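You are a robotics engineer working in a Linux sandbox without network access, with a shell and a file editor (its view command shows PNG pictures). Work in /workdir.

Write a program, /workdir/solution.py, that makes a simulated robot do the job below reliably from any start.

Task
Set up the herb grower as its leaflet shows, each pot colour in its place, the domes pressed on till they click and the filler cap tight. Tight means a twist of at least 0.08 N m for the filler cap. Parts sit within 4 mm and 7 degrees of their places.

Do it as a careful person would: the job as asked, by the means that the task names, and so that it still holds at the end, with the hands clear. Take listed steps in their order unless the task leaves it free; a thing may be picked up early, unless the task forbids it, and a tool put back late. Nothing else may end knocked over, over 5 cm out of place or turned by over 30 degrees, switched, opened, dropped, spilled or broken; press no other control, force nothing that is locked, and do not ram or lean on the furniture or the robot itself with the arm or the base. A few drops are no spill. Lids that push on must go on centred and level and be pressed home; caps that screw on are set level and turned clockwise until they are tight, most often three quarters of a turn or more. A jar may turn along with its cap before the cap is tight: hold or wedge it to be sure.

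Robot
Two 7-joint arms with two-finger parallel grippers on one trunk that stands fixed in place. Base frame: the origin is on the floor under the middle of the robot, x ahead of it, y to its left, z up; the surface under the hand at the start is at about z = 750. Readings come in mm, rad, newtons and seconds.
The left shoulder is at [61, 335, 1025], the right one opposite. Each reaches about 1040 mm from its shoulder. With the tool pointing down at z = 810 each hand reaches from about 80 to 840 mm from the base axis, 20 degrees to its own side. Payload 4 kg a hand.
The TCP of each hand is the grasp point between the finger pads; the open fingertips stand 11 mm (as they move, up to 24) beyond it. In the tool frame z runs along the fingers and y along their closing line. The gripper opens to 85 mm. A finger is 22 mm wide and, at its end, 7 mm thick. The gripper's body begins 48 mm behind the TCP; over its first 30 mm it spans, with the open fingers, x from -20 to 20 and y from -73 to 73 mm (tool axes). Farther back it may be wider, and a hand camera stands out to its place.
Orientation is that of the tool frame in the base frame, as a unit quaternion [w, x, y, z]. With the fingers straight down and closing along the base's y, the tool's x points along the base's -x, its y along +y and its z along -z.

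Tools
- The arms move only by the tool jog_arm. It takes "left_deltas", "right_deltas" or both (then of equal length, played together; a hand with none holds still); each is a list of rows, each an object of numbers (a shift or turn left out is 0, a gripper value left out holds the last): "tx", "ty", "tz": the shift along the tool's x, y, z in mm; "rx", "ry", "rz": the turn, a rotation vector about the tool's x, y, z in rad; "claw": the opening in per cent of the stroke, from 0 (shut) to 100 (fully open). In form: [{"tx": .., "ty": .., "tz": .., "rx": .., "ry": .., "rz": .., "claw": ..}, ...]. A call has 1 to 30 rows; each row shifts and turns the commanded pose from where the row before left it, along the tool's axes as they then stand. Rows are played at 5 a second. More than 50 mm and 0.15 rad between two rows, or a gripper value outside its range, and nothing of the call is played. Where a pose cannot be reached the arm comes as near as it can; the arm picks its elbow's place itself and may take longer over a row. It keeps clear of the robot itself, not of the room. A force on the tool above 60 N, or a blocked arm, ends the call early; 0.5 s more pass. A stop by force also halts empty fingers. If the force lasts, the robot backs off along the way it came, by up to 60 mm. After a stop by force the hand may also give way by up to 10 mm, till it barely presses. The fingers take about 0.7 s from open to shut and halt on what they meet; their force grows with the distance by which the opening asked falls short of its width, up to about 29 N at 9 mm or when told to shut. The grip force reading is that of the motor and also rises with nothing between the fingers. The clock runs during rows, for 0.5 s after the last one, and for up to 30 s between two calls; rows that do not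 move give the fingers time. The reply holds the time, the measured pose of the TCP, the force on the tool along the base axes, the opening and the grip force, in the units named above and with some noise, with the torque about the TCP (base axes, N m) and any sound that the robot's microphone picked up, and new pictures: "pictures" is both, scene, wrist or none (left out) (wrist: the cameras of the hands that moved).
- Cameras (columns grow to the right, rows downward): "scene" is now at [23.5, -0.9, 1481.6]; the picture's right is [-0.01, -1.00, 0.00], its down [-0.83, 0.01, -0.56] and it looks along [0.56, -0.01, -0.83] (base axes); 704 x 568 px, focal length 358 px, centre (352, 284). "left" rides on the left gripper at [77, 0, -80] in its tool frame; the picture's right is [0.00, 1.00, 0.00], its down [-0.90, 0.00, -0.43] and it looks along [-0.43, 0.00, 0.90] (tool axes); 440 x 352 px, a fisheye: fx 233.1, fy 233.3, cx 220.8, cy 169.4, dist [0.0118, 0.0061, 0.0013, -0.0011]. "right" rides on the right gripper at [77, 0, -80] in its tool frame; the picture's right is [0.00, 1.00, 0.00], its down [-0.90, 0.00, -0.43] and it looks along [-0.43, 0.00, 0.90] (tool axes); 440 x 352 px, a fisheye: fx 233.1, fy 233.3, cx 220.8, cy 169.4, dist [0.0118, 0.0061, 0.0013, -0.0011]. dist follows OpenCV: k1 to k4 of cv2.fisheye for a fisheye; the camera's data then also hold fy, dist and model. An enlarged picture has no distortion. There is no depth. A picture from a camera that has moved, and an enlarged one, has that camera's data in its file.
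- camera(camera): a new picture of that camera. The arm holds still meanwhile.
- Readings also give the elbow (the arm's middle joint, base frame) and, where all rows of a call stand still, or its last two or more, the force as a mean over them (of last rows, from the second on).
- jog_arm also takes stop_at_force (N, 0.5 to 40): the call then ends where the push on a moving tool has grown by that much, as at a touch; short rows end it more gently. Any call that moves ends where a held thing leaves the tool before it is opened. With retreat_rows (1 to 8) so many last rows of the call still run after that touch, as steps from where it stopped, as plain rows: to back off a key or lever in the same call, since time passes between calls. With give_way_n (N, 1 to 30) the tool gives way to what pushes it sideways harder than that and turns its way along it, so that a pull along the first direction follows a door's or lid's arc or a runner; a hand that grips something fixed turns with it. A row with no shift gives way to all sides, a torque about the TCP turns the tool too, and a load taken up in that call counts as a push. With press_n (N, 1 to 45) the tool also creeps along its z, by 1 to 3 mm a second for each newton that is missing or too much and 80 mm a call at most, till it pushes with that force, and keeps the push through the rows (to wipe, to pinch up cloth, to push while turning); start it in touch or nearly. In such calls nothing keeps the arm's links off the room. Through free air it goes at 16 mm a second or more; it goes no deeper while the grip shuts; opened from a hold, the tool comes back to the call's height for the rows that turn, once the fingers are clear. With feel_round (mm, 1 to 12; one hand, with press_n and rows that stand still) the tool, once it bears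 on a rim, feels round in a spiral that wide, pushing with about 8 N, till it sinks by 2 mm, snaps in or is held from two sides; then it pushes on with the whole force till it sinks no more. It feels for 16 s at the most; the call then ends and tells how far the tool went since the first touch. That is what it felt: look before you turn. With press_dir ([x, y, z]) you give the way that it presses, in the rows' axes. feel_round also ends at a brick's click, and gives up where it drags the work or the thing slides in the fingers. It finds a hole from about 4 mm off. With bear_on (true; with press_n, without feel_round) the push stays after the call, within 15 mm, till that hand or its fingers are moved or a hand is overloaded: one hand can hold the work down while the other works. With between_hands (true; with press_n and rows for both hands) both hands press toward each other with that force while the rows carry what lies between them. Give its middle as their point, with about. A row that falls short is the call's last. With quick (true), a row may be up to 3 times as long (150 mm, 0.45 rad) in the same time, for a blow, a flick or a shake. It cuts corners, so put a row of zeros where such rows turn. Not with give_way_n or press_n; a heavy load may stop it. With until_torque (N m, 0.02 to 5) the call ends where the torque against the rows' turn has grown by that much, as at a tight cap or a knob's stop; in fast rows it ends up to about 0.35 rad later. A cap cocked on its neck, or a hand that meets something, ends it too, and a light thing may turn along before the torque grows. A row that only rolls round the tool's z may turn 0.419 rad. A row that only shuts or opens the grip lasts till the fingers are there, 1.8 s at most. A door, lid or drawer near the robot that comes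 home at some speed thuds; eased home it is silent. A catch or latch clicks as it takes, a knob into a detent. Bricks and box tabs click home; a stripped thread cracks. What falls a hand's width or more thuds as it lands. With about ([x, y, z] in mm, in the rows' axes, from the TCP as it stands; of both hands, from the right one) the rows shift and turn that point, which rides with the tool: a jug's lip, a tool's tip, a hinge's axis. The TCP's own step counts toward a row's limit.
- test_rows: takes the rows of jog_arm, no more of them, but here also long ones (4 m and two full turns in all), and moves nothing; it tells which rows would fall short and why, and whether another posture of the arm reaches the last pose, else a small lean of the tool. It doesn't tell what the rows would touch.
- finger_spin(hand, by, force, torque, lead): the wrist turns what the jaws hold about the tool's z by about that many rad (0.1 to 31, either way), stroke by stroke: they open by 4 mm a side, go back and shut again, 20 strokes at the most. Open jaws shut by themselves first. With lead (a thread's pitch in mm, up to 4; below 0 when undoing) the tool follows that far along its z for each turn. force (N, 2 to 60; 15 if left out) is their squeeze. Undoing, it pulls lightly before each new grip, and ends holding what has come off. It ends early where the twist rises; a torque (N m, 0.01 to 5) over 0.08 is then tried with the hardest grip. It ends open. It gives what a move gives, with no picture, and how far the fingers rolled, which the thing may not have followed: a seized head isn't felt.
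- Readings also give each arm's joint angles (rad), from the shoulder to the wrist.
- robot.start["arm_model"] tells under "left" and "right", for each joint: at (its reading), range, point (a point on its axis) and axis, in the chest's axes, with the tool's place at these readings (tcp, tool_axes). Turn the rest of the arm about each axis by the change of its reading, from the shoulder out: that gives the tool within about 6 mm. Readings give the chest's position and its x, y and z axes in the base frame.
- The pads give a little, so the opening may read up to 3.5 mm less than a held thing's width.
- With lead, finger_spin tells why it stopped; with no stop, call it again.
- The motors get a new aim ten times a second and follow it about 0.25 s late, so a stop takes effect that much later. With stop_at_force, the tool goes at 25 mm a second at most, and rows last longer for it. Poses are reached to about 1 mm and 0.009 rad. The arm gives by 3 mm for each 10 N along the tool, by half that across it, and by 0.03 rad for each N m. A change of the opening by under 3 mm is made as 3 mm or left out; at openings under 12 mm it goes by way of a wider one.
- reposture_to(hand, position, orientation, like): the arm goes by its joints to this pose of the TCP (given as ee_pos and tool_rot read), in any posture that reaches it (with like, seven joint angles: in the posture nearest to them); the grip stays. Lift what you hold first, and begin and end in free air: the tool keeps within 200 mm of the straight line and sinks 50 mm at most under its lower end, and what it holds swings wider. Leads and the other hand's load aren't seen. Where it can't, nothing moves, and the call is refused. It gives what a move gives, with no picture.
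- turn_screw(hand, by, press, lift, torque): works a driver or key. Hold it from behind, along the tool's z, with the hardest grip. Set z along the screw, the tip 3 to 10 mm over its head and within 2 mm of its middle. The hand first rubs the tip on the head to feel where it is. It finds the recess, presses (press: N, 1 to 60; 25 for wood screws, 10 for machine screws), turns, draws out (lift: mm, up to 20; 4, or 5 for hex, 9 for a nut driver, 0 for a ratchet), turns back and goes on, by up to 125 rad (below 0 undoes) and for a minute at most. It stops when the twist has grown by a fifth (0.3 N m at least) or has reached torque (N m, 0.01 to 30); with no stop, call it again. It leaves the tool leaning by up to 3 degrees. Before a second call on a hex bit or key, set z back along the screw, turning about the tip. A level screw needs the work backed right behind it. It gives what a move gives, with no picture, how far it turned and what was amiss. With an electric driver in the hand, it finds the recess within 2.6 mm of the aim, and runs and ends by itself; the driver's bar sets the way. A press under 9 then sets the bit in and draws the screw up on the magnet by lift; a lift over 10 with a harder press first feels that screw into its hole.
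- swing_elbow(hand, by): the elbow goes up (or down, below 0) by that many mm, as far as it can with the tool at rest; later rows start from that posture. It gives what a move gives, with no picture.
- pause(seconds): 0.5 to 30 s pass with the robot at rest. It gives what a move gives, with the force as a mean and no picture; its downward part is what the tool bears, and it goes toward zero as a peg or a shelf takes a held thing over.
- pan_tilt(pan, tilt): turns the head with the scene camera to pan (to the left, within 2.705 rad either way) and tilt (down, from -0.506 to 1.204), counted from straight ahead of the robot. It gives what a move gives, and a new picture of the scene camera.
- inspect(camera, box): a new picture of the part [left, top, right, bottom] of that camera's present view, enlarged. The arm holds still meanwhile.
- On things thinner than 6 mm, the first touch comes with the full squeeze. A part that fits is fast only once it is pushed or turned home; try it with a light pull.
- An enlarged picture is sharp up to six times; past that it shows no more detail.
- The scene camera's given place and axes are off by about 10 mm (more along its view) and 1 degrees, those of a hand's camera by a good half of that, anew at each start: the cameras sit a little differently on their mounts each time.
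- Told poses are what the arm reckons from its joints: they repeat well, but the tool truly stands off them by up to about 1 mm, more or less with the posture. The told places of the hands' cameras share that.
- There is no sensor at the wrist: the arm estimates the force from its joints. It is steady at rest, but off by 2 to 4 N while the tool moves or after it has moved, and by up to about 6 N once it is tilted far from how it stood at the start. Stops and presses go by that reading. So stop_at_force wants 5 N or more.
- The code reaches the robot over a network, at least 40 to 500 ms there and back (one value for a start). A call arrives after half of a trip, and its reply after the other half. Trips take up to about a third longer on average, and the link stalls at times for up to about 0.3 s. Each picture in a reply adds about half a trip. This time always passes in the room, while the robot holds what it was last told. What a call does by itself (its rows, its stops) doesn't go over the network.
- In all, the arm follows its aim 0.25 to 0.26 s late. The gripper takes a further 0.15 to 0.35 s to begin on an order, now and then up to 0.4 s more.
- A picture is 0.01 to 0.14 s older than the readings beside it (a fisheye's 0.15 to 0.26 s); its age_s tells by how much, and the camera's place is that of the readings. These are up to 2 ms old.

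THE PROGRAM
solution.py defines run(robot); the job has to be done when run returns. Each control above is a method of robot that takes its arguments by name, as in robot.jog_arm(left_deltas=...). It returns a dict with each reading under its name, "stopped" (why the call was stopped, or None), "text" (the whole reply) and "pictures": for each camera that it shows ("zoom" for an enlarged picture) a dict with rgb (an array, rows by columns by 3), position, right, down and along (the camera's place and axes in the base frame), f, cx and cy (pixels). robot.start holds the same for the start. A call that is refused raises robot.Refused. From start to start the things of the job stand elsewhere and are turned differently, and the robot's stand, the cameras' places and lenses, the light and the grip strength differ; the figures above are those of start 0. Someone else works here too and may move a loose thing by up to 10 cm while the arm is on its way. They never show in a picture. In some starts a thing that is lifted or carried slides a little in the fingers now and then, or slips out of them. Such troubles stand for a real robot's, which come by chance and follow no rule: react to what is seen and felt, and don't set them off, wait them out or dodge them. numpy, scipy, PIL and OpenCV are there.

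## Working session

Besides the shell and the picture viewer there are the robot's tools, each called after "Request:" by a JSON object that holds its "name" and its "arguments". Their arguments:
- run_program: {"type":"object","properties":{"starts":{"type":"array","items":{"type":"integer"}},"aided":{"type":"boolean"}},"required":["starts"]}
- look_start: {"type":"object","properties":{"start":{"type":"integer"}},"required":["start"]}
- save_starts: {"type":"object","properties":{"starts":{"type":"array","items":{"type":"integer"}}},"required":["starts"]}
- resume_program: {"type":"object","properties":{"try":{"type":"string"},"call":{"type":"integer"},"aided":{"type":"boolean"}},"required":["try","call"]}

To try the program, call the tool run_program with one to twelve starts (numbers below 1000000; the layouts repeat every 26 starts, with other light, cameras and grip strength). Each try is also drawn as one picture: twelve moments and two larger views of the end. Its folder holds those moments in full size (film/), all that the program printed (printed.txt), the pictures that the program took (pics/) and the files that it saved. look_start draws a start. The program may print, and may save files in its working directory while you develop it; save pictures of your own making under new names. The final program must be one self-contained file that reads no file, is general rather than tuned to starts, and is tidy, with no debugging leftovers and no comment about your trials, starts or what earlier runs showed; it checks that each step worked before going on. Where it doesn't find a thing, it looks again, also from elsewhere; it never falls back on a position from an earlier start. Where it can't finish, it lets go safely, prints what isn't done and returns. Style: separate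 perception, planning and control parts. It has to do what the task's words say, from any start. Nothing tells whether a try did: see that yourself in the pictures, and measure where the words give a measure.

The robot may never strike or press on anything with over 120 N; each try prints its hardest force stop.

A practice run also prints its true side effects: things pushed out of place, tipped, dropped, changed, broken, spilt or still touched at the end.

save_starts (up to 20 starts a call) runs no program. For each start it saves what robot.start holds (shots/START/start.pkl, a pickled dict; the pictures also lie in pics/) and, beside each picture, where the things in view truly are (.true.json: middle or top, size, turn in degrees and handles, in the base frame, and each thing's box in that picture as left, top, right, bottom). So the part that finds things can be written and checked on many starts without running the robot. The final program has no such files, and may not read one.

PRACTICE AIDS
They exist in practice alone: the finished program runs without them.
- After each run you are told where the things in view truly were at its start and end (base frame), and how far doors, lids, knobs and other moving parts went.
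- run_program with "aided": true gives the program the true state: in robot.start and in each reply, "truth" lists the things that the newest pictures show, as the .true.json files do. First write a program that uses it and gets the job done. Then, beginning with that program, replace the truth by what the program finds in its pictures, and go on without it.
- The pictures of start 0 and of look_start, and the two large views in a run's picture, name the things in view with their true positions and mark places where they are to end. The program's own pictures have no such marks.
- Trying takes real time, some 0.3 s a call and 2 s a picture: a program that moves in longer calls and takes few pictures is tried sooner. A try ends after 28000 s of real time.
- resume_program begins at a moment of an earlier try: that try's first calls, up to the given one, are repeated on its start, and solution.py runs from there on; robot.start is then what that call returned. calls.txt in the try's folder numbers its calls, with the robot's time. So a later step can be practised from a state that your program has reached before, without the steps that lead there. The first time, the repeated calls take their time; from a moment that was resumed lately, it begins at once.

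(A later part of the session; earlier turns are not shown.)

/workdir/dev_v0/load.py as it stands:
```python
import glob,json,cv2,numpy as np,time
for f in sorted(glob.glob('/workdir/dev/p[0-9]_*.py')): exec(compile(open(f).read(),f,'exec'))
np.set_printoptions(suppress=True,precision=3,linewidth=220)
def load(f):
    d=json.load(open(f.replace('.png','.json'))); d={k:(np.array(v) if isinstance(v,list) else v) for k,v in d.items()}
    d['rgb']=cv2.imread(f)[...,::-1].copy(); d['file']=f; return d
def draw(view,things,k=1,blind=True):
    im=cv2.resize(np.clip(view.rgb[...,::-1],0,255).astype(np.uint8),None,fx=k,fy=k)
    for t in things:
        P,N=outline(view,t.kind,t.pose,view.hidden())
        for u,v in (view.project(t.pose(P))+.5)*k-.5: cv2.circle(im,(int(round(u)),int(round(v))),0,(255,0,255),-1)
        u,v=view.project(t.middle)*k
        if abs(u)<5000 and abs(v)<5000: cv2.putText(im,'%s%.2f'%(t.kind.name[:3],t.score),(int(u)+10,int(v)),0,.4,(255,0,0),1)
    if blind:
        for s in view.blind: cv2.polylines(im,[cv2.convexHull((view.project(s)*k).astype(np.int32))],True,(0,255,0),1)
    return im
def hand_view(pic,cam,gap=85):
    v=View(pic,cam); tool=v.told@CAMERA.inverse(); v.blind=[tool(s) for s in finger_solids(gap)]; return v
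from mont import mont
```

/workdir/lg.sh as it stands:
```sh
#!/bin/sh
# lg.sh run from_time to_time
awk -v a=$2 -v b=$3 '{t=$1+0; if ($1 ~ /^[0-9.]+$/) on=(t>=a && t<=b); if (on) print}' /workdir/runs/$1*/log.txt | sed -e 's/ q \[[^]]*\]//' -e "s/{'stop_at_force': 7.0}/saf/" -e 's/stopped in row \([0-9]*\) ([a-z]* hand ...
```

```bash
cd /workdir; cat dev/p3*.py dev/p4*.py
```

```text
# ======================================================================================
# Planning
# ======================================================================================

SHOULDER = np.array([60.0, 330.0, 1025.0])      # the left one; the right arm is the left one's mirror image
UPPER_ARM, FOREARM, WRIST_TO_TCP = 420.8, 314.4, 309.5
JOINT_LIMITS = np.array([3.05, 2.2, 3.05, 2.53, 3.05, 2.04, 3.05])
DOWN = np.diag([1.0, -1.0, -1.0])
TILTS = np.arange(-60, 61, 5) * DEG


def pointing(yaw, tilt=0.0):
    """A tool orientation with the camera toward `yaw`, and the fingers swung from straight down toward it."""
    return turn(Z * yaw) @ turn(-Y * tilt) @ DOWN


def posture(side, pose):
    """The joint angles for a tool pose with the elbow up and a little out, and the wrist's place from the shoulder."""
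    mirror = np.array([1, side, 1])
    R = pose.R * mirror * mirror[:, None]
    wrist = pose.p * mirror - WRIST_TO_TCP * R[:, 2] - SHOULDER
    span, line = min(length(wrist), UPPER_ARM + FOREARM - 1), unit(wrist)
    along = (span ** 2 + UPPER_ARM ** 2 - FOREARM ** 2) / (2 * span)
    up = turn(-line * 20 * DEG) @ unit(Z - line * line[2])
    elbow = line * along + up * np.sqrt(max(0.0, UPPER_ARM ** 2 - along ** 2))
    q1, q2 = -bearing(elbow), angle_between(elbow, Z)
    upper = turn(-Z * q1) @ turn(Y * q2)
    forearm = upper.T @ (line * span - elbow)
    q3, q4 = bearing(forearm), angle_between(forearm, Z)
    rest = (upper @ turn(Z * q3) @ turn(Y * q4)).T @ R @ np.diag([-1, -1, 1])
    return np.array([q1, q2, q3, q4, bearing(rest[:, 2]), angle_between(rest[:, 2], Z),
                     np.arctan2(rest[2, 1], -rest[2, 0])]), wrist


def strain(side, pose):
    """How awkward a tool pose is for an arm; infinite out of its reach."""
    joints, wrist = posture(side, pose)
    span, spare = length(wrist), (JOINT_LIMITS - abs(joints))[[1, 3, 5, 6]]
    if span > 712 or spare.min() < 0.08 or wrist[0] < 90:
        return np.inf
    return float(1.5 * ramp(span, 660, 712) + ramp(spare, 0.5, 0.08).sum() + ramp(wrist[0], 220, 90)
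                 + 0.6 * ramp(abs(joints[4]), 1.2, 2.4) + 0.6 * ramp(joints[5], 0.5, 0.1)
                 + 0.1 * abs(joints[6]) + ramp(-wrist[1], 200, 700))


class Relief:
    """The heights of what the hand has to keep clear of."""

    def __init__(self, bench, but=None):
        self._things = paint(bench.things(but))
        self._all = np.maximum(self._things, bench.clutter)
        self._grown = {}

    def depth(self, points, margin, clutter=True):
        """How far some points have to rise to be above all that is within `margin` of them sideways."""
        if (margin, clutter) not in self._grown:
            self._grown[margin, clutter] = cv2.dilate(self._all if clutter else self._things, disc(margin / CELL))
        cells = np.clip(np.round((points[:, :2] - MAP_CORNER) / CELL).astype(int), 0, np.array(MAP_SHAPE) - 1)
        return float((self._grown[margin, clutter][cells[:, 0], cells[:, 1]] - points[:, 2]).max())

    def crowding(self, points):
        """The cost of the hand's being this near to things; infinite where it would touch a known one."""
        if self.depth(points, 2, clutter=False) > 0:
            return np.inf
        return float(sum(weight * ramp(self.depth(points, margin), 0, 6) for margin, weight in ((2, 6), (6, 2), (14, 0.7))))


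# ---- Grasps ----------------------------------------------------------------------------

def grasps(thing):
    """The tool poses at which a part can be taken where it lies, each with its grip."""
    axis = thing.pose.R[:, 2]
    for grip in thing.kind.grips:
        point = thing.pose(grip.point)
        if grip.axis is None and abs(axis[2]) > 0.99:
            yaws = np.arange(0, 360, 15) * DEG
        else:
            closing = np.cross(axis, Z) if grip.axis is None else thing.pose.R @ grip.axis
            yaws = bearing(closing) + np.array([-np.pi, np.pi]) / 2
        lowest = max(point[2] - grip.depth, thing.bottom + 1.5)
        for yaw in yaws:
            for tilt in TILTS:
                R = pointing(yaw, tilt)
                tip = point + 10 * R[:, 2]
                tip[2] = lowest + 11 * abs(np.sin(tilt))
                yield grip, Pose(tip - tip_reach(grip.width) * R[:, 2], R)


def sight_cost(tool, kind, tip):
    """The cost of a held part's tip being hard to see: behind the fingers, out of the picture, or seen end on."""
    eye = tool @ CAMERA
    _, down, ahead = eye.inverse()(tip)
    below = np.arctan2(down, ahead)
    return float(6 * ramp(below, 18 * DEG, 28 * DEG) + 4 * ramp(-below, 26 * DEG, 40 * DEG)
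                 + (kind.height / 110) ** 4 * ramp(angle_between(eye.p - tip, Z), 20 * DEG, 8 * DEG))


def lean(tool):
    return angle_between(tool.R[:, 2], -Z)


def spin(side, tool):
    """How far the hand is turned about its fingers from having its camera on the side away from the shoulder."""
    camera = turn_onto(tool.R[:, 2], -Z) @ tool.R[:, 0]
    return wrap(bearing(camera) - bearing(tool.p - SHOULDER * (1, side, 1)))


class Plan:
    """How one hand takes a part and brings it to a seat."""

    def __init__(self, side, grip, pick, gap, origin, seat, symmetry, drop, cost):
        self.side, self.grip, self.pick, self.seat = side, grip, pick, seat
        self.origin = origin                    # the pose in which the part lies
        self.gap = gap                          # the opening on the way down to the part
        self.symmetry = symmetry                # which of the part's equivalent poses it ends in
        self.drop = drop                        # how far above its seat it is let go
        self.cost = cost


RELEASE = 11.0                                  # how much wider than a part the fingers open to leave it


def plan_picks(thing, relief, sides, failed=()):
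    """The ways to take a part, as (cost, side, grip, tool pose, opening), the best first."""
    picks = []
    for grip, tool in grasps(thing):
        strains = {side: strain(side, tool) for side in sides}
        if min(strains.values()) == np.inf:
            continue
        gaps = [min(STROKE, grip.width + spare) for spare in (26, 12)]
        crowding, gap = min((relief.crowding(tool(hand_skin(gap, grip.width))) + extra, gap)
                            for gap, extra in zip(gaps, (0, 0.4)))
        for side in sides:
            if crowding + strains[side] < np.inf:
                cost = (strains[side] + strain(side, tool.shifted(Z * 90))) / 2 + crowding
                off_middle = abs(tool.R[:, 0] @ (thing.pose(grip.point) - thing.middle))
                cost += 3 * sum(side == plan.side and length(tool.p - plan.pick.p) < 25
                                and length(turn_vector(tool.R @ plan.pick.R.T)) < 35 * DEG for plan in failed)
                picks.append((cost + 1.2 * lean(tool) + off_middle / 60, side, grip, tool, gap))
    return sorted((pick for pick in picks if pick[0] < np.inf), key=lambda pick: pick[0])


def placing_cost(side, grip, tool, seat, relief):
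    """The cost of bringing a part to its seat with the tool ending thus, and the height to let it go at."""
    hover = tool.shifted(Z * (seat.entry + 25))
    cost = (strain(side, tool) + strain(side, hover)) / 2
    if cost == np.inf or seat.push and (not grip.firm or seat.kind is CAP and lean(tool) > 3 * DEG):
        return np.inf, 0.0
    points = tool(hand_skin(grip.width + RELEASE, grip.width))
    drop = max(0.0, relief.depth(points, 2, clutter=False) + (1.5 if seat.drop else 0.01))
    if drop > seat.drop + 0.5:
        return np.inf, 0.0
    if seat.carrier:
        cost += sight_cost(tool, seat.kind, seat.pose.p)
    return cost + relief.crowding(points + Z * drop) + 0.03 * drop, drop


def plan_move(thing, seat, picks, relief):
    """The best of some picks from which a part can be brought to a seat; None if there is none."""
    best, placings = None, {}
    for pick_cost, side, grip, pick, gap in picks:
        if best and pick_cost >= best.cost:
            break
        hold = thing.pose.inverse() @ pick
        for symmetry in thing.kind.symmetries:
            tool = seat.pose @ symmetry @ hold
            if lean(tool) > 66 * DEG:
                continue
            key = (side, grip, tuple(np.round(tool.p)), tuple(np.round(tool.R, 1).flat))
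            if key not in placings:
                placings[key] = placing_cost(side, grip, tool, seat, relief)
            cost, drop = placings[key]
            cost += pick_cost + 0.6 * lean(tool) + 0.1 * abs(spin(side, tool) - spin(side, pick))
            if cost < (best.cost if best else np.inf):
                best = Plan(side, grip, pick, gap, thing.pose, seat, symmetry, drop, cost)
    return best


def free_spots(thing, relief, middle_y):
    """Roomy poses on the near part of the table to put a part down in, the handiest first."""
    kind, spots = thing.kind, []
    for yaw in [0.0] if kind.is_round else np.arange(0, 360, 30) * DEG:
        for x in np.arange(380, 701, 40):
            for y in np.arange(-400, 401, 40) + middle_y:
                pose = resting(kind, kind.rests[0], yaw, (x, y), TABLE)
                points = pose(kind.skin) * (1, 1, 0) + Z * (TABLE + 1)
                if points[:, 0].min() > 340 and abs(points[:, 1] - middle_y).max() < 440 and relief.depth(points, 14) < 0:
                    spots.append((length(thing.middle[:2] - (x, y)) + 250 * (relief.depth(points, 40) > 0), pose))
    return [pose for _, pose in sorted(spots, key=lambda spot: spot[0])]


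def plan_detour(thing, seat, picks, relief, middle_y):
    """The best way to put a part down where a second grasp can bring it to its seat: its total cost, and its plan."""
    best, tried = (np.inf, None), []
    for pose in free_spots(thing, relief, middle_y):
        if any(length(pose.p - other.p) < 110 and np.allclose(pose.R, other.R) for other in tried):
            continue
        tried.append(pose)
        first = plan_move(thing, Seat(thing.kind, None, pose), picks, relief)
        moved = Thing(thing.kind, pose)
        second = first and plan_move(moved, seat, plan_picks(moved, relief, (1, -1)), relief)
        if second and first.cost / 2 + second.cost + 1 < best[0]:
            best = (first.cost / 2 + second.cost + 1, first)
        if best[0] < 3 + len(tried) * (0.7 if thing.kind.is_round else 0.1) or len(tried) > 70:
            break
    return best


def plan_part(thing, seat, bench, put_down_before, failed, sides=(1, -1)):
    """A plan that brings a part to its seat, or else to a spot from where it can be; None if there is none."""
    picks = plan_picks(thing, Relief(bench), sides, failed)
    relief = Relief(bench, but=thing)
    direct = plan_move(thing, seat, picks, relief)
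    if not picks or direct and (direct.cost < 4.5 or put_down_before):
        return direct
    cost, detour = plan_detour(thing, seat, picks, relief, bench.tank.middle[1])
    return direct if direct and direct.cost < cost else detour


# ---- Routes ----------------------------------------------------------------------------

CRUISE = TABLE + 95                             # long moves keep above any part, known or not


def turned_between(side, start, goal, share):
    """The orientation part way between two tool poses, such that the wrist never turns the wrong way round."""
    swings = [turn_onto(-Z, pose.R[:, 2]) for pose in (start, goal)]
    yaws = [spin(side, pose) + bearing(pose.p - SHOULDER * (1, side, 1)) for pose in (start, goal)]
    swing = turn((1 - share) * turn_vector(swings[0]) + share * turn_vector(swings[1]))
    return swing @ pointing((1 - share) * yaws[0] + share * yaws[1])


def track(side, start, goal, vias):
    """Tool poses from start to goal by way of some places; the tool turns on the longest leg."""
    corners = [start.p[:2], *vias, goal.p[:2]]
    legs = [length(b - a) for a, b in zip(corners, corners[1:])]
    turning = abs(spin(side, goal) - spin(side, start)) + angle_between(start.R[:, 2], goal.R[:, 2])
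    poses, longest = [start], int(np.argmax(legs))
    for index, (a, b) in enumerate(zip(corners, corners[1:])):
        steps = int(np.ceil(max(legs[index] / 20, turning / 0.15 if index == longest else 0, 0.1)))
        for share in np.arange(1, steps + 1) / steps:
            R = turned_between(side, start, goal, share if index == longest else float(index > longest))
            poses.append(Pose((*(a + share * (b - a)), 0), R))
    return poses


def plan_route(side, start, goal, points, relief):
    """Tool poses that lead up, across and down, with the points of the hand and its load clear of everything."""
    routes = []
    for limit in (np.inf, 680, 560):
        vias = [np.array([limit, end.p[1]]) for end in (start, goal) if end.p[0] > limit + 20]
        if limit < np.inf and not vias:
            continue
        poses = track(side, start, goal, vias)
        height = 20 + max(pose.p[2] + relief.depth(pose(points), 14, clutter=min(
            length((pose.p - end.p)[:2]) for end in (start, goal)) > 30) for pose in poses)
        if len(poses) > 4:
            height = max(height, CRUISE - min((points @ pose.R[2]).min() for pose in poses))
        heights = np.linspace(max(start.p[2], height), max(goal.p[2], height), len(poses))
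        poses = [Pose((*pose.p[:2], z), pose.R) for pose, z in zip(poses, heights)]
        cost = heights.mean() + 3 * len(poses) + 100 * sum(strain(side, pose) == np.inf for pose in poses)
        routes.append((cost, poses + [goal]))
    return min(routes, key=lambda route: route[0])[1]


def hover_pose(goal, load, seat, points, relief):
    """A tool pose over a seat, drawn back from the camera's side until the seat shows past the held part."""
    mouth = seat.pose.p + lathe([(20, seat.entry)], sides=12)
    back = -unit(goal.R[:, 0] * (1, 1, 0))
    for shift in (0, 15, 30, 45, 0):
        rise = max(relief.depth(goal(points) + back * share * shift, 4) for share in (0, 0.5, 1))
        by = Z * max(seat.entry + 25, rise + 14) + back * shift
        if Thing(load.kind, load.pose.shifted(by)).hides((goal.shifted(by) @ CAMERA).p, mouth).mean() < 0.45:
            break
    return goal.shifted(by)


def viewpoint(R, point, distance):
    """The tool pose of this orientation whose camera has a point straight ahead at this distance."""
    return Pose(point - R @ CAMERA((0, 0, distance)), R)


def plan_view(side, point, wanted, distance, bench):
    """A safe tool pose in reach from which a point is in plain sight, in an orientation near the wanted one."""
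    relief, options = Relief(bench), []
    ring = point + lathe([(12, -8), (12, 12)], sides=6)
    covers = [thing for thing in bench.things() if 30 < length(thing.middle - point) < 200 and thing.top > point[2]]
    for R in [wanted] + [pointing(yaw * DEG, tilt * DEG) for yaw in range(0, 360, 30) for tilt in (0, 12, 25, 40, 55)]:
        pose = viewpoint(R, point, distance)
        rise = max(0.0, relief.depth(pose(hand_skin(STROKE, STROKE)), 14) + 20)
        pose = pose.shifted(Z * rise)
        cost = strain(side, pose) + length(turn_vector(R @ wanted.T)) + rise / 40
        if cost < np.inf:
            eye = (pose @ CAMERA).p
            hidden = np.any([thing.hides(eye, ring) for thing in covers] + [np.zeros(len(ring))], axis=0).mean()
            options.append((cost + 6 * hidden + 3 * ramp(angle_between(eye - point, Z), 35 * DEG, 70 * DEG), pose))
    return min(options, key=lambda option: option[0], default=(0, None))[1]


# ======================================================================================
# Control
# ======================================================================================

class Trouble(Exception):
    """Something did not go as planned."""


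class Slipped(Trouble):
    """A part has left the fingers."""


class Hand:
    """One arm with its gripper and camera. Each move starts from the pose that was last read."""

    def __init__(self, robot, name):
        self.robot, self.name = robot, name
        self.side = 1 if name == 'left' else -1
        self.lens = robot.start['pictures'][name]
        self.camera = Camera(name, self.lens['rgb'])
        self.kind = None                        # the kind of the part that it holds,
        self.hold = Pose()                      # that part's pose in the tool frame,
        self.grip = None                        # where it has hold of it,
        self.axes = np.eye(3)                   # and which ways were level and up as it took it
        self.sounds = set()
        self.parked = False
        self._read(robot.start)

    def _read(self, reply):
        w, x, y, z = reply[self.name + '_tool_rot']
        self.pose = Pose(reply[self.name + '_ee_pos'], Rotation.from_quat([x, y, z, w]).as_matrix())
        self.gap = reply[self.name + '_finger_gap']
        self.force = np.array(reply[self.name + '_ft_force'])
        self.joints = np.array(reply[self.name + '_joint angles'])
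        self.sounds.add(reply.get('heard'))
        self.reply = reply
        return reply

    @property
    def load(self):
        return Thing(self.kind, self.pose @ self.hold)

    def points(self, gap):
        """Points on the hand, opened this far, and on what it holds, in the tool frame."""
        if self.kind:
            return np.vstack([hand_skin(self.grip.width, self.grip.width), self.hold(self.kind.skin)])
        gap = min(STROKE, 10 * np.ceil(gap / 10))
        return hand_skin(gap, gap)

    def _rows(self, poses, stride=None, swing=0.13):
        """The rows that lead through some poses, in steps of at most `stride` mm and `swing` rad if so asked."""
        if stride:
            poses = self._paced(poses, stride, swing)
        steps = [a.inverse() @ b for a, b in zip([self.pose] + poses, poses)]
        return [dict(zip(('tx', 'ty', 'tz', 'rx', 'ry', 'rz'), map(float, np.r_[step.p, turn_vector(step.R)])))
                for step in steps]

    def _paced(self, poses, stride, swing):
        poses = [self.pose] + poses
        twists = [np.r_[b.p - a.p, turn_vector(b.R @ a.R.T)] for a, b in zip(poses, poses[1:])]
        times = np.cumsum([0] + [max(length(t[:3]) / stride, length(t[3:]) / swing, 1e-6) for t in twists])
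        paced = []
        for time in np.linspace(0, times[-1], int(np.ceil(times[-1])) + 1)[1:]:
            leg = min(np.searchsorted(times, time), len(twists)) - 1
            share = (time - times[leg]) / (times[leg + 1] - times[leg])
            paced.append(poses[leg].moved(twists[leg] * share, poses[leg].p))
        return paced

    def _jog(self, rows, **options):
        """Plays rows; tells whether they were stopped early, and raises Slipped if the load is lost."""
        self.parked = False
        for first in range(0, len(rows), 30):
            reply = self._read(self.robot.jog_arm(**{self.name + '_deltas': rows[first:first + 30]}, **options))
            if self.kind and self.gap < 0.65 * self.grip.width:
                name, self.kind = self.kind.name, None
                raise Slipped(f'the {name} left the fingers')
            if reply['stopped']:
                return True
        return False

    def reaches(self, poses):
        picked = [poses[i] for i in np.unique(np.linspace(0, len(poses) - 1, 30).round().astype(int))]
        return 'fall short' not in self.robot.test_rows(**{self.name + '_deltas': self._rows(picked)})['text']

    def follow(self, poses, gap=None):
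        """Goes through some poses in free air and comes to rest, with the fingers at `gap` if it is given."""
        rows = self._rows(poses, 30 if self.kind else 45) + [{'tz': 0.0}] * 2
        if gap is not None:
            rows[0]['claw'] = 100 * gap / STROKE
        if self._jog(rows):
            raise Trouble(f'the {self.name} arm was stopped: {self.reply["stopped"]}')

    def rise(self, by):
        self.follow([self.pose.shifted(Z * by)])

    def feel_to(self, target, stride=4.0, expected=-np.inf):
        """Goes down to a pose unless it meets something on the way; tells whether it did.

        The force reading drifts, so a touch above the height at which one is expected has to be felt twice.
        """
        touch = np.inf
        for _ in range(5):
            over = Pose((*target.p[:2], max(target.p[2], self.pose.p[2] - 1)), target.R)
            if not self._jog(self._rows([over, target], stride), stop_at_force=7):
                return False
            if self.pose.p[2] < expected or self.pose.p[2] > touch - 1.5:
                break
            touch, stride = self.pose.p[2], min(stride, 2.5)
        return True

    def press(self, force, **options):
        """Presses straight down with a force."""
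        self._jog([{'tz': 0.0}] * 5, press_n=force, press_dir=list(self.pose.R.T @ -Z), **options)

    def relax(self):
        """Takes the push off what the hand bears on."""
        if self.force[2] > 8:
            self._jog(self._rows([self.pose.shifted(Z * (self.force[2] - 4) / 3.3)]) + [{'tz': 0.0}] * 2)

    def set_gap(self, gap):
        self._jog([{'claw': 100 * min(gap, STROKE) / STROKE}])

    def grasp(self, thing, grip):
        """Shuts the fingers on a part; tells whether they have got something as wide as it."""
        self.set_gap(0)
        if not 0.82 * grip.width < self.gap < grip.width + 3:
            return False
        self.kind, self.grip, self.hold = thing.kind, grip, self.pose.inverse() @ thing.pose
        self.hold.p[1] -= self.hold(grip.point)[1]
        up = unit(self.pose.R[2] * (1, 0, 1))
        self.axes = np.c_[np.cross(Y, up), Y, up]
        return True

    def release(self):
        self.kind = None
        self.set_gap(self.grip.width + RELEASE)

    def screw(self, by, torque):
        """Turns what it holds clockwise; gives how far it went, and whether the twist rose to this torque."""
        self.kind = None
        reply = self._read(self.robot.finger_spin(hand=self.name, by=by, force=25, torque=torque, lead=2.8))
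        return reply['fingers rolled'], 'twist' in (reply['stopped'] or '')

    def reposture(self, pose):
        """Goes to a pose high in free air by the joints, ending with the elbow up and the wrist unwound."""
        x, y, z, w = Rotation.from_matrix(pose.R).as_quat()
        self._read(self.robot.reposture_to(hand=self.name, position=pose.p.tolist(), orientation=[w, x, y, z],
                                           like=posture(self.side, pose)[0].tolist()))

    def _pixel(self, points):
        """Where some points are in the fisheye picture."""
        local = (self.pose @ CAMERA).inverse()(points)
        angle = np.arctan2(np.linalg.norm(local[:, :2], axis=1), local[:, 2])
        return unit(local[:, :2]) * angle[:, None] * self.lens['f'] + (self.lens['cx'], self.lens['cy'])

    def look(self, points=None, half=120):
        """A view of some points, or else of the middle of the fisheye picture, `half` pixels to each side."""
        middle = np.array([self.lens['cx'], self.lens['cy']])
        if points is not None:
            pixels = np.clip(self._pixel(points), middle - (185, 168), middle + (185, 168))
            middle, half = (pixels.min(0) + pixels.max(0)) / 2, np.ptp(pixels, axis=0) / 2
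        corners = np.r_[np.maximum(middle - half, 0), np.minimum(middle + half, self.lens['rgb'].shape[1::-1])]
        picture = self.robot.inspect(camera=self.name, box=corners.tolist())['pictures']['zoom']
        return View(picture, self.camera, [self.pose(solid) for solid in finger_solids(self.gap)])
```

```bash
cd /workdir; cat dev/p5*.py; cat dev/load.py dev/sub.py ovm.py
```

```text
# ======================================================================================
# The job
# ======================================================================================

CAP_TORQUE = 0.16


def around(point, radius):
    return point + radius * np.vstack([np.eye(3), -np.eye(3)])


class Job:
    def __init__(self, robot):
        self.hands = {hand.side: hand for hand in (Hand(robot, 'left'), Hand(robot, 'right'))}
        self.bench = None
        self.seats = leaflet()
        self.failed = []                        # the plans that came to nothing

    # ---- Getting about ---------------------------------------------------------------------

    @staticmethod
    def home(hand):
        return Pose((420, 520 * hand.side, 1080), pointing(0, 10 * DEG))

    def route(self, hand, goal, gap):
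        points = hand.points(max(hand.gap, gap or 0))
        if self.bench is None:
            return [goal]
        return plan_route(hand.side, hand.pose, goal, points, Relief(self.bench))

    def go(self, hand, goal, gap=None):
        """Takes a hand to a pose over whatever is in the way, with the other hand parked."""
        other = self.hands[-hand.side]
        if not other.parked:
            self.park(other)
        self._travel(hand, goal, gap)

    def _travel(self, hand, goal, gap):
        route = self.route(hand, goal, gap)
        if not hand.reaches(route):
            self.unwind(hand, goal)
            route = self.route(hand, goal, gap)
            if not hand.reaches(route):
                raise Trouble(f'the {hand.name} arm does not reach {goal.p.round()}')
        hand.follow(route, gap)

    def unwind(self, hand, toward):
        """Gives an arm a fresh posture, high over the near part of the table, for going on toward a pose."""
        route = self.route(hand, Pose((min(hand.pose.p[0], 540), hand.pose.p[1], 1060), hand.pose.R), None)
        while len(route) > 1 and not hand.reaches(route):
            route = route[:len(route) // 2]
        hand.follow(route)
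        goal = Pose((480, np.clip(toward.p[1], *sorted((50 * hand.side, 520 * hand.side))), 1080), toward.R)
        hand.reposture(goal if strain(hand.side, goal) < 2 else self.home(hand))

    def park(self, hand):
        self._travel(hand, self.home(hand), None)
        if abs(hand.joints - posture(hand.side, hand.pose)[0]).max() > 1.2:
            hand.reposture(self.home(hand))
        hand.parked = True

    # ---- Looking ---------------------------------------------------------------------------

    def sweep(self, hand, shift=0):
        """Views from above of one hand's half of the table."""
        views = []
        for x, y in ((430, 440), (720, 440), (720, 150), (430, 150)):
            self.go(hand, Pose((x, (y + shift) * hand.side, 1150), pointing(0, 25 * DEG)), STROKE)
            views.append(hand.look(half=125))
        return views

    def circle(self, hand, tank, turned=0):
        """Views of the tank from three sides."""
        views = []
        for yaw, tilt, distance in ((-75, 5, 230), (-10, 40, 210), (60, 10, 230)):
            R = pointing((yaw + turned) * hand.side * DEG, tilt * DEG)
            self.go(hand, viewpoint(R, tank.pose((0, 0, TANK_RIM)), distance))
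            views.append(hand.look(half=150))
        return views

    def survey(self):
        """Finds the tank, learns on it how the hand cameras sit, and maps the table."""
        for hand in self.hands.values():
            hand.reposture(self.home(hand))
            hand.parked = True
        for shift, turned in ((0, 0), (-70, 25), (50, -20)):
            overhead = [view for hand in self.hands.values() for view in self.sweep(hand, shift)]
            tank = find_tank(overhead)
            if tank:
                self.bench = Bench(tank)
                close = [view for side in (-1, 1) for view in self.circle(self.hands[side], tank, turned)]
                cameras = [view.camera for view in calibrate(overhead + close, tank)]
                if all(cameras.count(hand.camera) >= 3 for hand in self.hands.values()):
                    self.bench.notice(overhead)
                    self.bench.carve(overhead)
                    self.seats[0].part = tank
                    return
        raise Trouble('the tank cannot be made out')

    def look_at(self, hand, point, R, distance, half=120):
        """A view of a point from about this far, with the hand in about this orientation."""
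        pose = plan_view(hand.side, point, R, distance, self.bench)
        if pose is None:
            raise Trouble(f'the {hand.name} hand cannot get to see {point.round()}')
        self.go(hand, pose, STROKE)
        return hand.look(half=half)

    def search(self, kind):
        """Looks over the whole table again, from new places, until a part of this kind shows."""
        for shift in (60, -70):
            for hand in self.hands.values():
                self.bench.notice(self.sweep(hand, shift))
                if self.bench.parts(kind):
                    return
        raise Trouble(f'no {kind.name} is in sight')

    def find_grower(self, hand):
        """Looks for the grower from high above where it was."""
        for yaw, tilt in ((0, 15), (-60, 5), (60, 5)):
            R = pointing(yaw * DEG, tilt * DEG)
            self.go(hand, viewpoint(R, self.bench.tank.pose((0, 0, TANK_RIM)), 380))
            if self.bench.track_grower(hand.look(half=130), [hand.load] if hand.kind else [], far=True):
                return
        raise Trouble('the grower cannot be made out')

    # ---- Taking a part ---------------------------------------------------------------------

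    def choose(self, seat, put_down_before):
        """A loose part for a seat, and a plan for it."""
        if not self.bench.parts(seat.kind):
            self.search(seat.kind)
        for thing in sorted(self.bench.parts(seat.kind), key=lambda part: length(part.middle - seat.pose.p)):
            plan = plan_part(thing, seat, self.bench, put_down_before, self.failed)
            if plan:
                return thing, plan
        raise Trouble(f'no grasp on a {seat.kind.name} is free')

    def confirm(self, hand, thing, R):
        """A part as it shows from close by; if it is gone, None, and a wider look is taken."""
        view = self.look_at(hand, thing.middle, R, 150 + thing.kind.size * 0.8)
        self.bench.notice([view])
        for part in self.bench.loose:
            if (part.kind is thing.kind and length(part.middle - thing.middle) < 20
                    and share_shown(view, part, self.bench.built) > 0.7):
                return part
        self.bench.notice([self.look_at(hand, thing.middle, R, 330)])
        return None

    def take(self, seat, put_down_before):
        """Picks up a part for a seat; gives the hand and its plan."""
        for _ in range(8):
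            thing, plan = self.choose(seat, put_down_before)
            hand = self.hands[plan.side]
            thing = self.confirm(hand, thing, plan.pick.R)
            closer = thing and plan_part(thing, seat, self.bench, put_down_before, self.failed, (hand.side,))
            if closer and self.grasp(hand, thing, closer):
                return hand, closer
            self.failed.append(closer or plan)
        raise Trouble(f'no {seat.kind.name} could be picked up')

    def grasp(self, hand, thing, plan):
        """Comes down over a part and grips it; tells whether that worked."""
        tips = plan.pick(hand_skin(plan.gap, plan.grip.width))[:, 2].min()
        self.go(hand, plan.pick.shifted(Z * (thing.top + 14 - tips)), plan.gap)
        low_enough = plan.pick.p[2] + 3
        if not hand.feel_to(plan.pick, expected=low_enough) or hand.pose.p[2] < low_enough:
            if hand.grasp(thing, plan.grip):
                self.bench.loose.remove(thing)
                return True
            hand.set_gap(plan.gap)
        print(f'The fingers missed the {thing.kind.name}.')
        hand.rise(50)
        return False

    def put_down(self, hand, pose):
        """Sets the held part on the table, to lie in this pose."""
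        goal = pose @ hand.hold.inverse()
        self.go(hand, goal.shifted(Z * 15))
        hand.feel_to(goal.shifted(-Z * 8), 2.5, expected=goal.p[2] + 2)
        self.bench.loose.append(hand.load)
        hand.release()
        hand.rise(40)

    # ---- Mounting it -----------------------------------------------------------------------

    @staticmethod
    def check_hold(hand, view):
        """Measures how the part sits between the fingers; tells whether it has slid."""
        known = view, hand.load, hand.grip, hand.pose.R @ hand.axes, hand.gap
        pose, quality = fit_held(*known)
        slid, quality_if_slid = fit_held(*known, slid=True)
        has_slid = quality < 0.55 and quality_if_slid > max(0.6, quality + 0.2)
        if has_slid or quality > 0.45:
            hand.hold = hand.pose.inverse() @ (slid if has_slid else pose)
        return has_slid

    def find_mouth(self, hand, view, seat):
        """Brings a seat's place up to date with a view from above it; tells whether it shows there."""
        if seat.mouth is None:
            return True
        carrier = seat.carrier
        covers = [hand.load] + [thing for thing in self.bench.built[2:] if thing is not carrier and thing.kind is not PLUG]
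        yaws = np.arange(-1, 1.1, 0.5) * DEG if seat.kind is DECK else (0.0,)
        pose, quality = seek(view, Thing(seat.mouth, carrier.pose), 4, 0.5, yaws, covers)
        if quality > 0.6 and carrier.kind.is_round:
            carrier.pose = pose
        elif quality > 0.6:
            self.bench.move_grower(pose @ carrier.pose.inverse())
        return quality > 0.6

    def aim(self, hand, seat, symmetry):
        """From above the seat, measures how the part sits in the hand and where the seat is; gives the tool's goal."""
        searched = False
        for _ in range(4):
            seated = Thing(seat.kind, seat.pose @ symmetry)
            goal = seated.pose @ hand.hold.inverse()
            self.go(hand, hover_pose(goal, seated, seat, hand.points(hand.gap), Relief(self.bench)))
            load = hand.load
            view = hand.look(np.vstack([load.pose(load.kind.skin), around(seat.pose.p + Z * seat.entry, 32)]))
            if self.check_hold(hand, view):
                continue
            if self.find_mouth(hand, view, seat) or searched:
                break
            self.find_grower(hand)
            searched = True
        return seat.pose @ symmetry @ hand.hold.inverse()

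    @staticmethod
    def lower(hand, seat, goal, drop):
        """Lowers the part into its seat and presses it home if it needs that; tells whether it went in."""
        end, mouth = goal.shifted(Z * (drop + seat.thread)), goal.shifted(Z * seat.entry)
        deep_enough = end.p[2] + max(2.5, 0.4 * (seat.entry - drop - 20))
        hand.sounds.clear()
        hand.follow([Pose((*goal.p[:2], hand.pose.p[2]), goal.R), mouth.shifted(Z * 7)])
        if not hand.feel_to(mouth.shifted(-Z * 4), 2.0, expected=np.inf if seat.push else deep_enough):
            hand.feel_to(end.shifted(-Z * (0 if drop else 5)), expected=deep_enough)
        if seat.push or hand.pose.p[2] > deep_enough:
            hand.press(min(seat.push or 6, 12))
        if hand.pose.p[2] > deep_enough and 'snap' not in hand.sounds:
            hand.press(max(seat.push, 8), feel_round=3)
        if seat.kind is DOME:
            for force in (seat.push, seat.push + 8):
                if 'snap' not in hand.sounds and hand.pose.p[2] < deep_enough + 1:
                    hand.press(force)
        went_in = 'snap' in hand.sounds if seat.kind is DOME else hand.pose.p[2] < deep_enough
        hand.relax()
        return went_in

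    def insert(self, hand, seat, plan):
        for _ in range(3):
            if self.lower(hand, seat, self.aim(hand, seat, plan.symmetry), plan.drop):
                return
        raise Trouble(f'the {seat.kind.name} does not go in')

    @staticmethod
    def tighten(hand):
        """Screws the cap down until the twist rises, and rises again at once on a second try."""
        for _ in range(5):
            rolled, stopped = hand.screw(16, CAP_TORQUE)
            if stopped and rolled < 0.8:
                return
        raise Trouble('the filler cap does not get tight')

    def check_seated(self, hand, seat):
        """Looks at a part that was let go in its seat; gives its pose, and whether it truly sits there."""
        kind, views = seat.kind, []
        covers = self.bench.things()
        top = seat.pose(kind.middle) + Z * (kind.height / 2 - 5)
        for R in (hand.pose.R, pointing(bearing(hand.pose.R[:, 0]) + np.pi / 2, 50 * DEG)):
            views.append(self.look_at(hand, top, R, 130 + kind.size * 0.6, 110))
            self.bench.track_grower(views[-1], [Thing(kind, seat.pose)] if kind is not DECK else [])
            thing = Thing(kind.close, seat.pose)
            pose, quality = fit(views, thing, (2.5, 2.5, 3, 0.03, 0.03, 0.02), 5.0, covers=covers)
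            off = pose(kind.middle) - thing.middle
            if quality > 0.6 and off[2] < 3 and length(off[:2]) < 5.5 and angle_between(pose.R[:, 2], Z) < 6 * DEG:
                if kind is POLE:
                    return fit(views, thing, (0.2, 0.2, 0, 0.02, 0.02, 0.01), 3.0, pivot=seat.pose.p, covers=covers)[0], True
                return fit_resting(views, thing, 3.0, covers)[0], True
        return (pose, False) if quality > 0.6 else (seat.pose, True)

    def attempt(self, seat, put_down_before):
        """One go at bringing a part to its seat; tells whether it was only put down on the way."""
        hand, plan = self.take(seat, put_down_before)
        try:
            if plan.seat is not seat:
                self.put_down(hand, plan.seat.pose @ plan.symmetry)
                return True
            self.insert(hand, seat, plan)
            if seat.kind is CAP:
                self.tighten(hand)
            else:
                hand.release()
        except Slipped as trouble:
            print(f'Trouble: {trouble}.')
            place = hand.pose.p * (1, 1, 0) + Z * TABLE
            hand.rise(40)
            self.bench.notice([self.look_at(hand, place, hand.pose.R, 330)])
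            return False
        except Trouble as trouble:
            print(f'Trouble: {trouble}.')
            self.failed.append(plan)
            if hand.kind:
                self.put_down(hand, plan.origin)
            return False
        hand.rise(45)
        pose, sits = self.check_seated(hand, seat)
        thing = Thing(seat.kind, pose)
        if sits:
            seat.part = thing
        (self.bench.built if sits else self.bench.loose).append(thing)
        return False

    def mount(self, seat):
        put_down_before, self.failed = False, []
        for _ in range(7):
            put_down_before = self.attempt(seat, put_down_before)
            if seat.part:
                print(f'The {seat.kind.name} is in place.')
                return
        raise Trouble(f'the {seat.kind.name} could not be mounted')

    def build(self):
        if not self.bench:
            self.survey()
        for seat in self.seats:
            if not seat.part:
                self.mount(seat)
        for hand in self.hands.values():
            self.park(hand)


def run(robot):
    Job(robot).build()
import glob,json,cv2,numpy as np,time,pickle,sys
sys.path.insert(0,'/workdir')
from mont import mont
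for f in sorted(glob.glob('/workdir/dev/p[0-9]_*.py')): exec(compile(open(f).read(),f,'exec'))
np.set_printoptions(suppress=True,precision=2,linewidth=220)
_h=open('/workdir/dev/hooks.py').read(); exec(_h[_h.index('def draw('):_h.index('_look = Hand')])
KN={k.name:k for k in KINDS+[TANK]}
class Cam: pass
_cams={}
def lv(run,n,mount=None):
    run=glob.glob(f'/workdir/runs/{run}*')[0] if '/' not in run else run
    d=pickle.load(open(f'{run}/views/{n:04d}.pkl','rb'))
    if (run,d['name']) not in _cams:
        c=Cam(); c.name=d['name']; c.wood=d['wood']; c.mount=np.zeros(6)
        for f in sorted(glob.glob(f'{run}/views/*.pkl'))[::-1]:
            e=pickle.load(open(f,'rb'))
            if e['name']==c.name: c.mount=e['mount']; c.wood=e['wood']; break
        _cams[run,d['name']]=c
    p,R=d['told']; raw=cv2.imdecode(d['jpg'],1)
    v=View(dict(rgb=raw,position=p,right=R[:,0],down=R[:,1],along=R[:,2],f=d['f'],cx=d['centre'][0]+.5,cy=d['centre'][1]+.5),_cams[run,d['name']],d['fingers'])
    T=lambda L:[Thing(KN[n],Pose(p,R),s) for n,p,R,s in L]
    v.n=n; v.raw=raw; v.tool=Pose(*d['tool']); v.truth=d['truth']; v.built=T(d['built']); v.loose=T(d['loose']); v.load=(T(d['load']) or [None])[0]
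    return v
def nums(run):
    run=glob.glob(f'/workdir/runs/{run}*')[0] if '/' not in run else run
    return [int(f[-8:-4]) for f in sorted(glob.glob(f'{run}/views/*.pkl'))]
def survey(run):
    N=nums(run); V=[lv(run,n) for n in N[:15]]
    return [v for v in V if v.eye().p[2]>1200][:8],V[14].built[0]
def mapim(b):
    a=np.clip((b.clutter-TABLE)*.77,0,255).astype(np.uint8); g=paint(b.things())-TABLE; g=np.clip((g>0)*80+g*2,0,255).astype(np.uint8)
    return np.dstack([np.where(a>0,120,0).astype(np.uint8),g,a])[::-1,::-1]
M=(255,0,255)
def sub(f,*pairs):
    f='/workdir/dev/'+f
    s=open(f).read()
    for a,b in zip(pairs[::2],pairs[1::2]):
        assert s.count(a)==1,(f,a,s.count(a))
        s=s.replace(a,b)
    open(f,'w').write(s)
def between(f,a,b,new):
    f='/workdir/dev/'+f
    s=open(f).read()
    assert s.count(a)==1,(f,a,s.count(a))
    i=s.index(a); j=s.index(b,i+1) if b else len(s)
    open(f,'w').write(s[:i]+new+s[j:])
import sys,glob,cv2,numpy as np
# ovm.py run n n n ... : montage of overlays
run=glob.glob('/workdir/runs/'+sys.argv[1]+'*')[0]
ims=[]
for n in sys.argv[2:]:
    im=cv2.imread(f'{run}/ov/{int(n):04d}.jpg')
    c=np.zeros((480,480,3),np.uint8); k=480/max(im.shape[:2]); im=cv2.resize(im,None,fx=k,fy=k,interpolation=cv2.INTER_CUBIC)[:480,:480]; c[:im.shape[0],:im.shape[1]]=im
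    cv2.putText(c,n,(4,16),0,.6,(0,0,255),2); ims.append(c)
w=3 if len(ims)!=4 else 2
while len(ims)%w: ims.append(np.zeros_like(ims[0]))
cv2.imwrite('/workdir/tmp/a.png',np.vstack([np.hstack(ims[i:i+w]) for i in range(0,len(ims),w)]))
```

```bash
cd /workdir; python3 ovm.py 015_start21 58 61; ./lg.sh 015_start21 0 130 220 | grep -v '^ *[0-9.]* *#' | head -70; ls runs/015_start21 runs/015_start21/views | head -120 | tr '\n' ' '
```

```text
 43.0 fit 5 tank q 0.28 moved [-0. 0.2 -4. ] [0.2 0.1 1.1] 
 43.0 fit 11 tank q 0.91 moved [-0.3 0.8 1.7] [ 0.1 0.1 -0.8] 
 43.0 fit 14 tank q 0.95 moved [-0.5 0.4 1.1] [ 0.1 0.2 -0.9] 
 43.0 fit 25 tank q 1.00 moved [ 2.9 -2.1 8.9] [ 0.2 -0.2 -0.4] 
 43.0 fit 28 tank q 0.99 moved [ 1. 0.7 -2.2] [ 0.2 0. -0.3] 
 77.0 calibrated on 10 tank [614.7 10. 749.9] r[ 0. 0. -0.1] {'left': array([ 7.1, -3. , 10.2, 3.3, 4.2, -15.3]), 'right': array([-0.8, 1.7, 3.5, -3.6, 4.7, -4.5])}
 77.0 notice [5, 8, 11, 14, 19, 22, 25, 28] 20.1s lamp [ 809.6 -294.1 765.9] 0.97
 lamp pole [630.8 447.7 756. ] tilt 90 0.95
 rack [ 542.6 -334.4 762.5] 0.93
 plug [ 659.1 -184.1 777. ] 0.92
 plug [ 613.3 -228.3 777. ] 0.90
 plug [ 611.9 -306.2 777. ] 0.90
 pot deck [541.2 285.6 765.5] 0.90
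 filler cap [373.8 -61.9 757. ] 0.89
 plug [ 698. -408.7 777. ] 0.87
 green pot [481.3 494.1 775.5] 0.85
 green pot [845.2 318.2 775.5] 0.83
 dome [ 615.1 -411.4 768.5] 0.82
 level float [ 487.2 -120.7 790. ] 0.81
 plug [ 524. -163.7 761.2] tilt 87 0.81
 dome [777.5 -37.2 768.5] 0.80
 purple pot [688.1 534.5 775.5] 0.79
 dome [451.2 104.3 768.5] 0.78
 dome [ 464.9 -392.5 768.5] 0.77
 dome [ 583.9 -646.7 768.5] 0.76
 yellow pot [945.2 338.1 775.5] 0.74
 dome [ 459. -316.6 768.5] 0.73
 yellow pot [768.2 281.7 775.5] 0.68
 lamp [ 264.4 -272.6 765.9] 0.60
 77.0 == state 48 before pot deck 1
 77.0 plan pot deck [541.2 285.6 765.5] 0.1s cost 1.7 side 1 pick [551.5 268.4 788.8] yaw -59 tilt 0 gap 36 drop 0.0 -> seat [594.7 10. 850.2] yaw 180 tilt 0
 104.2 notice [51] 1.1s lamp pole [630.8 447.7 756. ] tilt 90 0.95; green pot [481.3 494.1 775.5] 0.85; pot deck [540.6 285.1 765.5] 0.83
 104.2 plan pot deck [540.6 285.1 765.5] 0.1s cost 1.7 side 1 pick [550.9 267.9 788.8] yaw -59 tilt 0 gap 36 drop 0.0 -> seat [594.7 10. 850.2] yaw 180 tilt -0
 117.4 fit 58 pot deck q 0.84 moved [ 0.1 -0.1 -0.1] [-0.1 0.1 0.2] true-err [-4.7 -0.9 0.2] tilt 0 yaw -90.0
 117.4 fit 58 pot deck q 0.83 moved [-0. -0. -0.1] [-0.1 0.3 0.2] true-err [-4.7 -0.8 0.1] tilt 0 yaw -90.0
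 117.4 fit 58 tank q 0.29 moved [0.4 0.2 0. ] [ 0. 0. -0.4] 
 124.4 fit 61 tank q 0.26 moved [1.5 0.2 0. ] [0. 0. 0.7] 
runs/015_start21: calls.txt film film.png log.txt map.png ov pics printed.txt solution.py states views  runs/015_start21/views: 0005.pkl 0008.pkl 0011.pkl 0014.pkl 0019.pkl 0022.pkl 0025.pkl 0028.pkl 0031.pkl 0034.pkl 0037.pkl 0042.pkl 0045.pkl 0048.pkl 0051.pkl 0058.pkl 0061.pkl 0074.pkl 0081.pkl 0089.pkl 0092.pkl 0099.pkl 0107.pkl 0110.pkl 0117.pkl 0125.pkl 0128.pkl 0135.pkl 0143.pkl 0146.pkl 0153.pkl 0161.pkl 0164.pkl 0171.pkl 0179.pkl 0184.pkl 0191.pkl 0199.pkl 0202.pkl 0209.pkl 0217.pkl 0220.pkl 0227.pkl 0235.pkl 0238.pkl 0245.pkl 0253.pkl 
```

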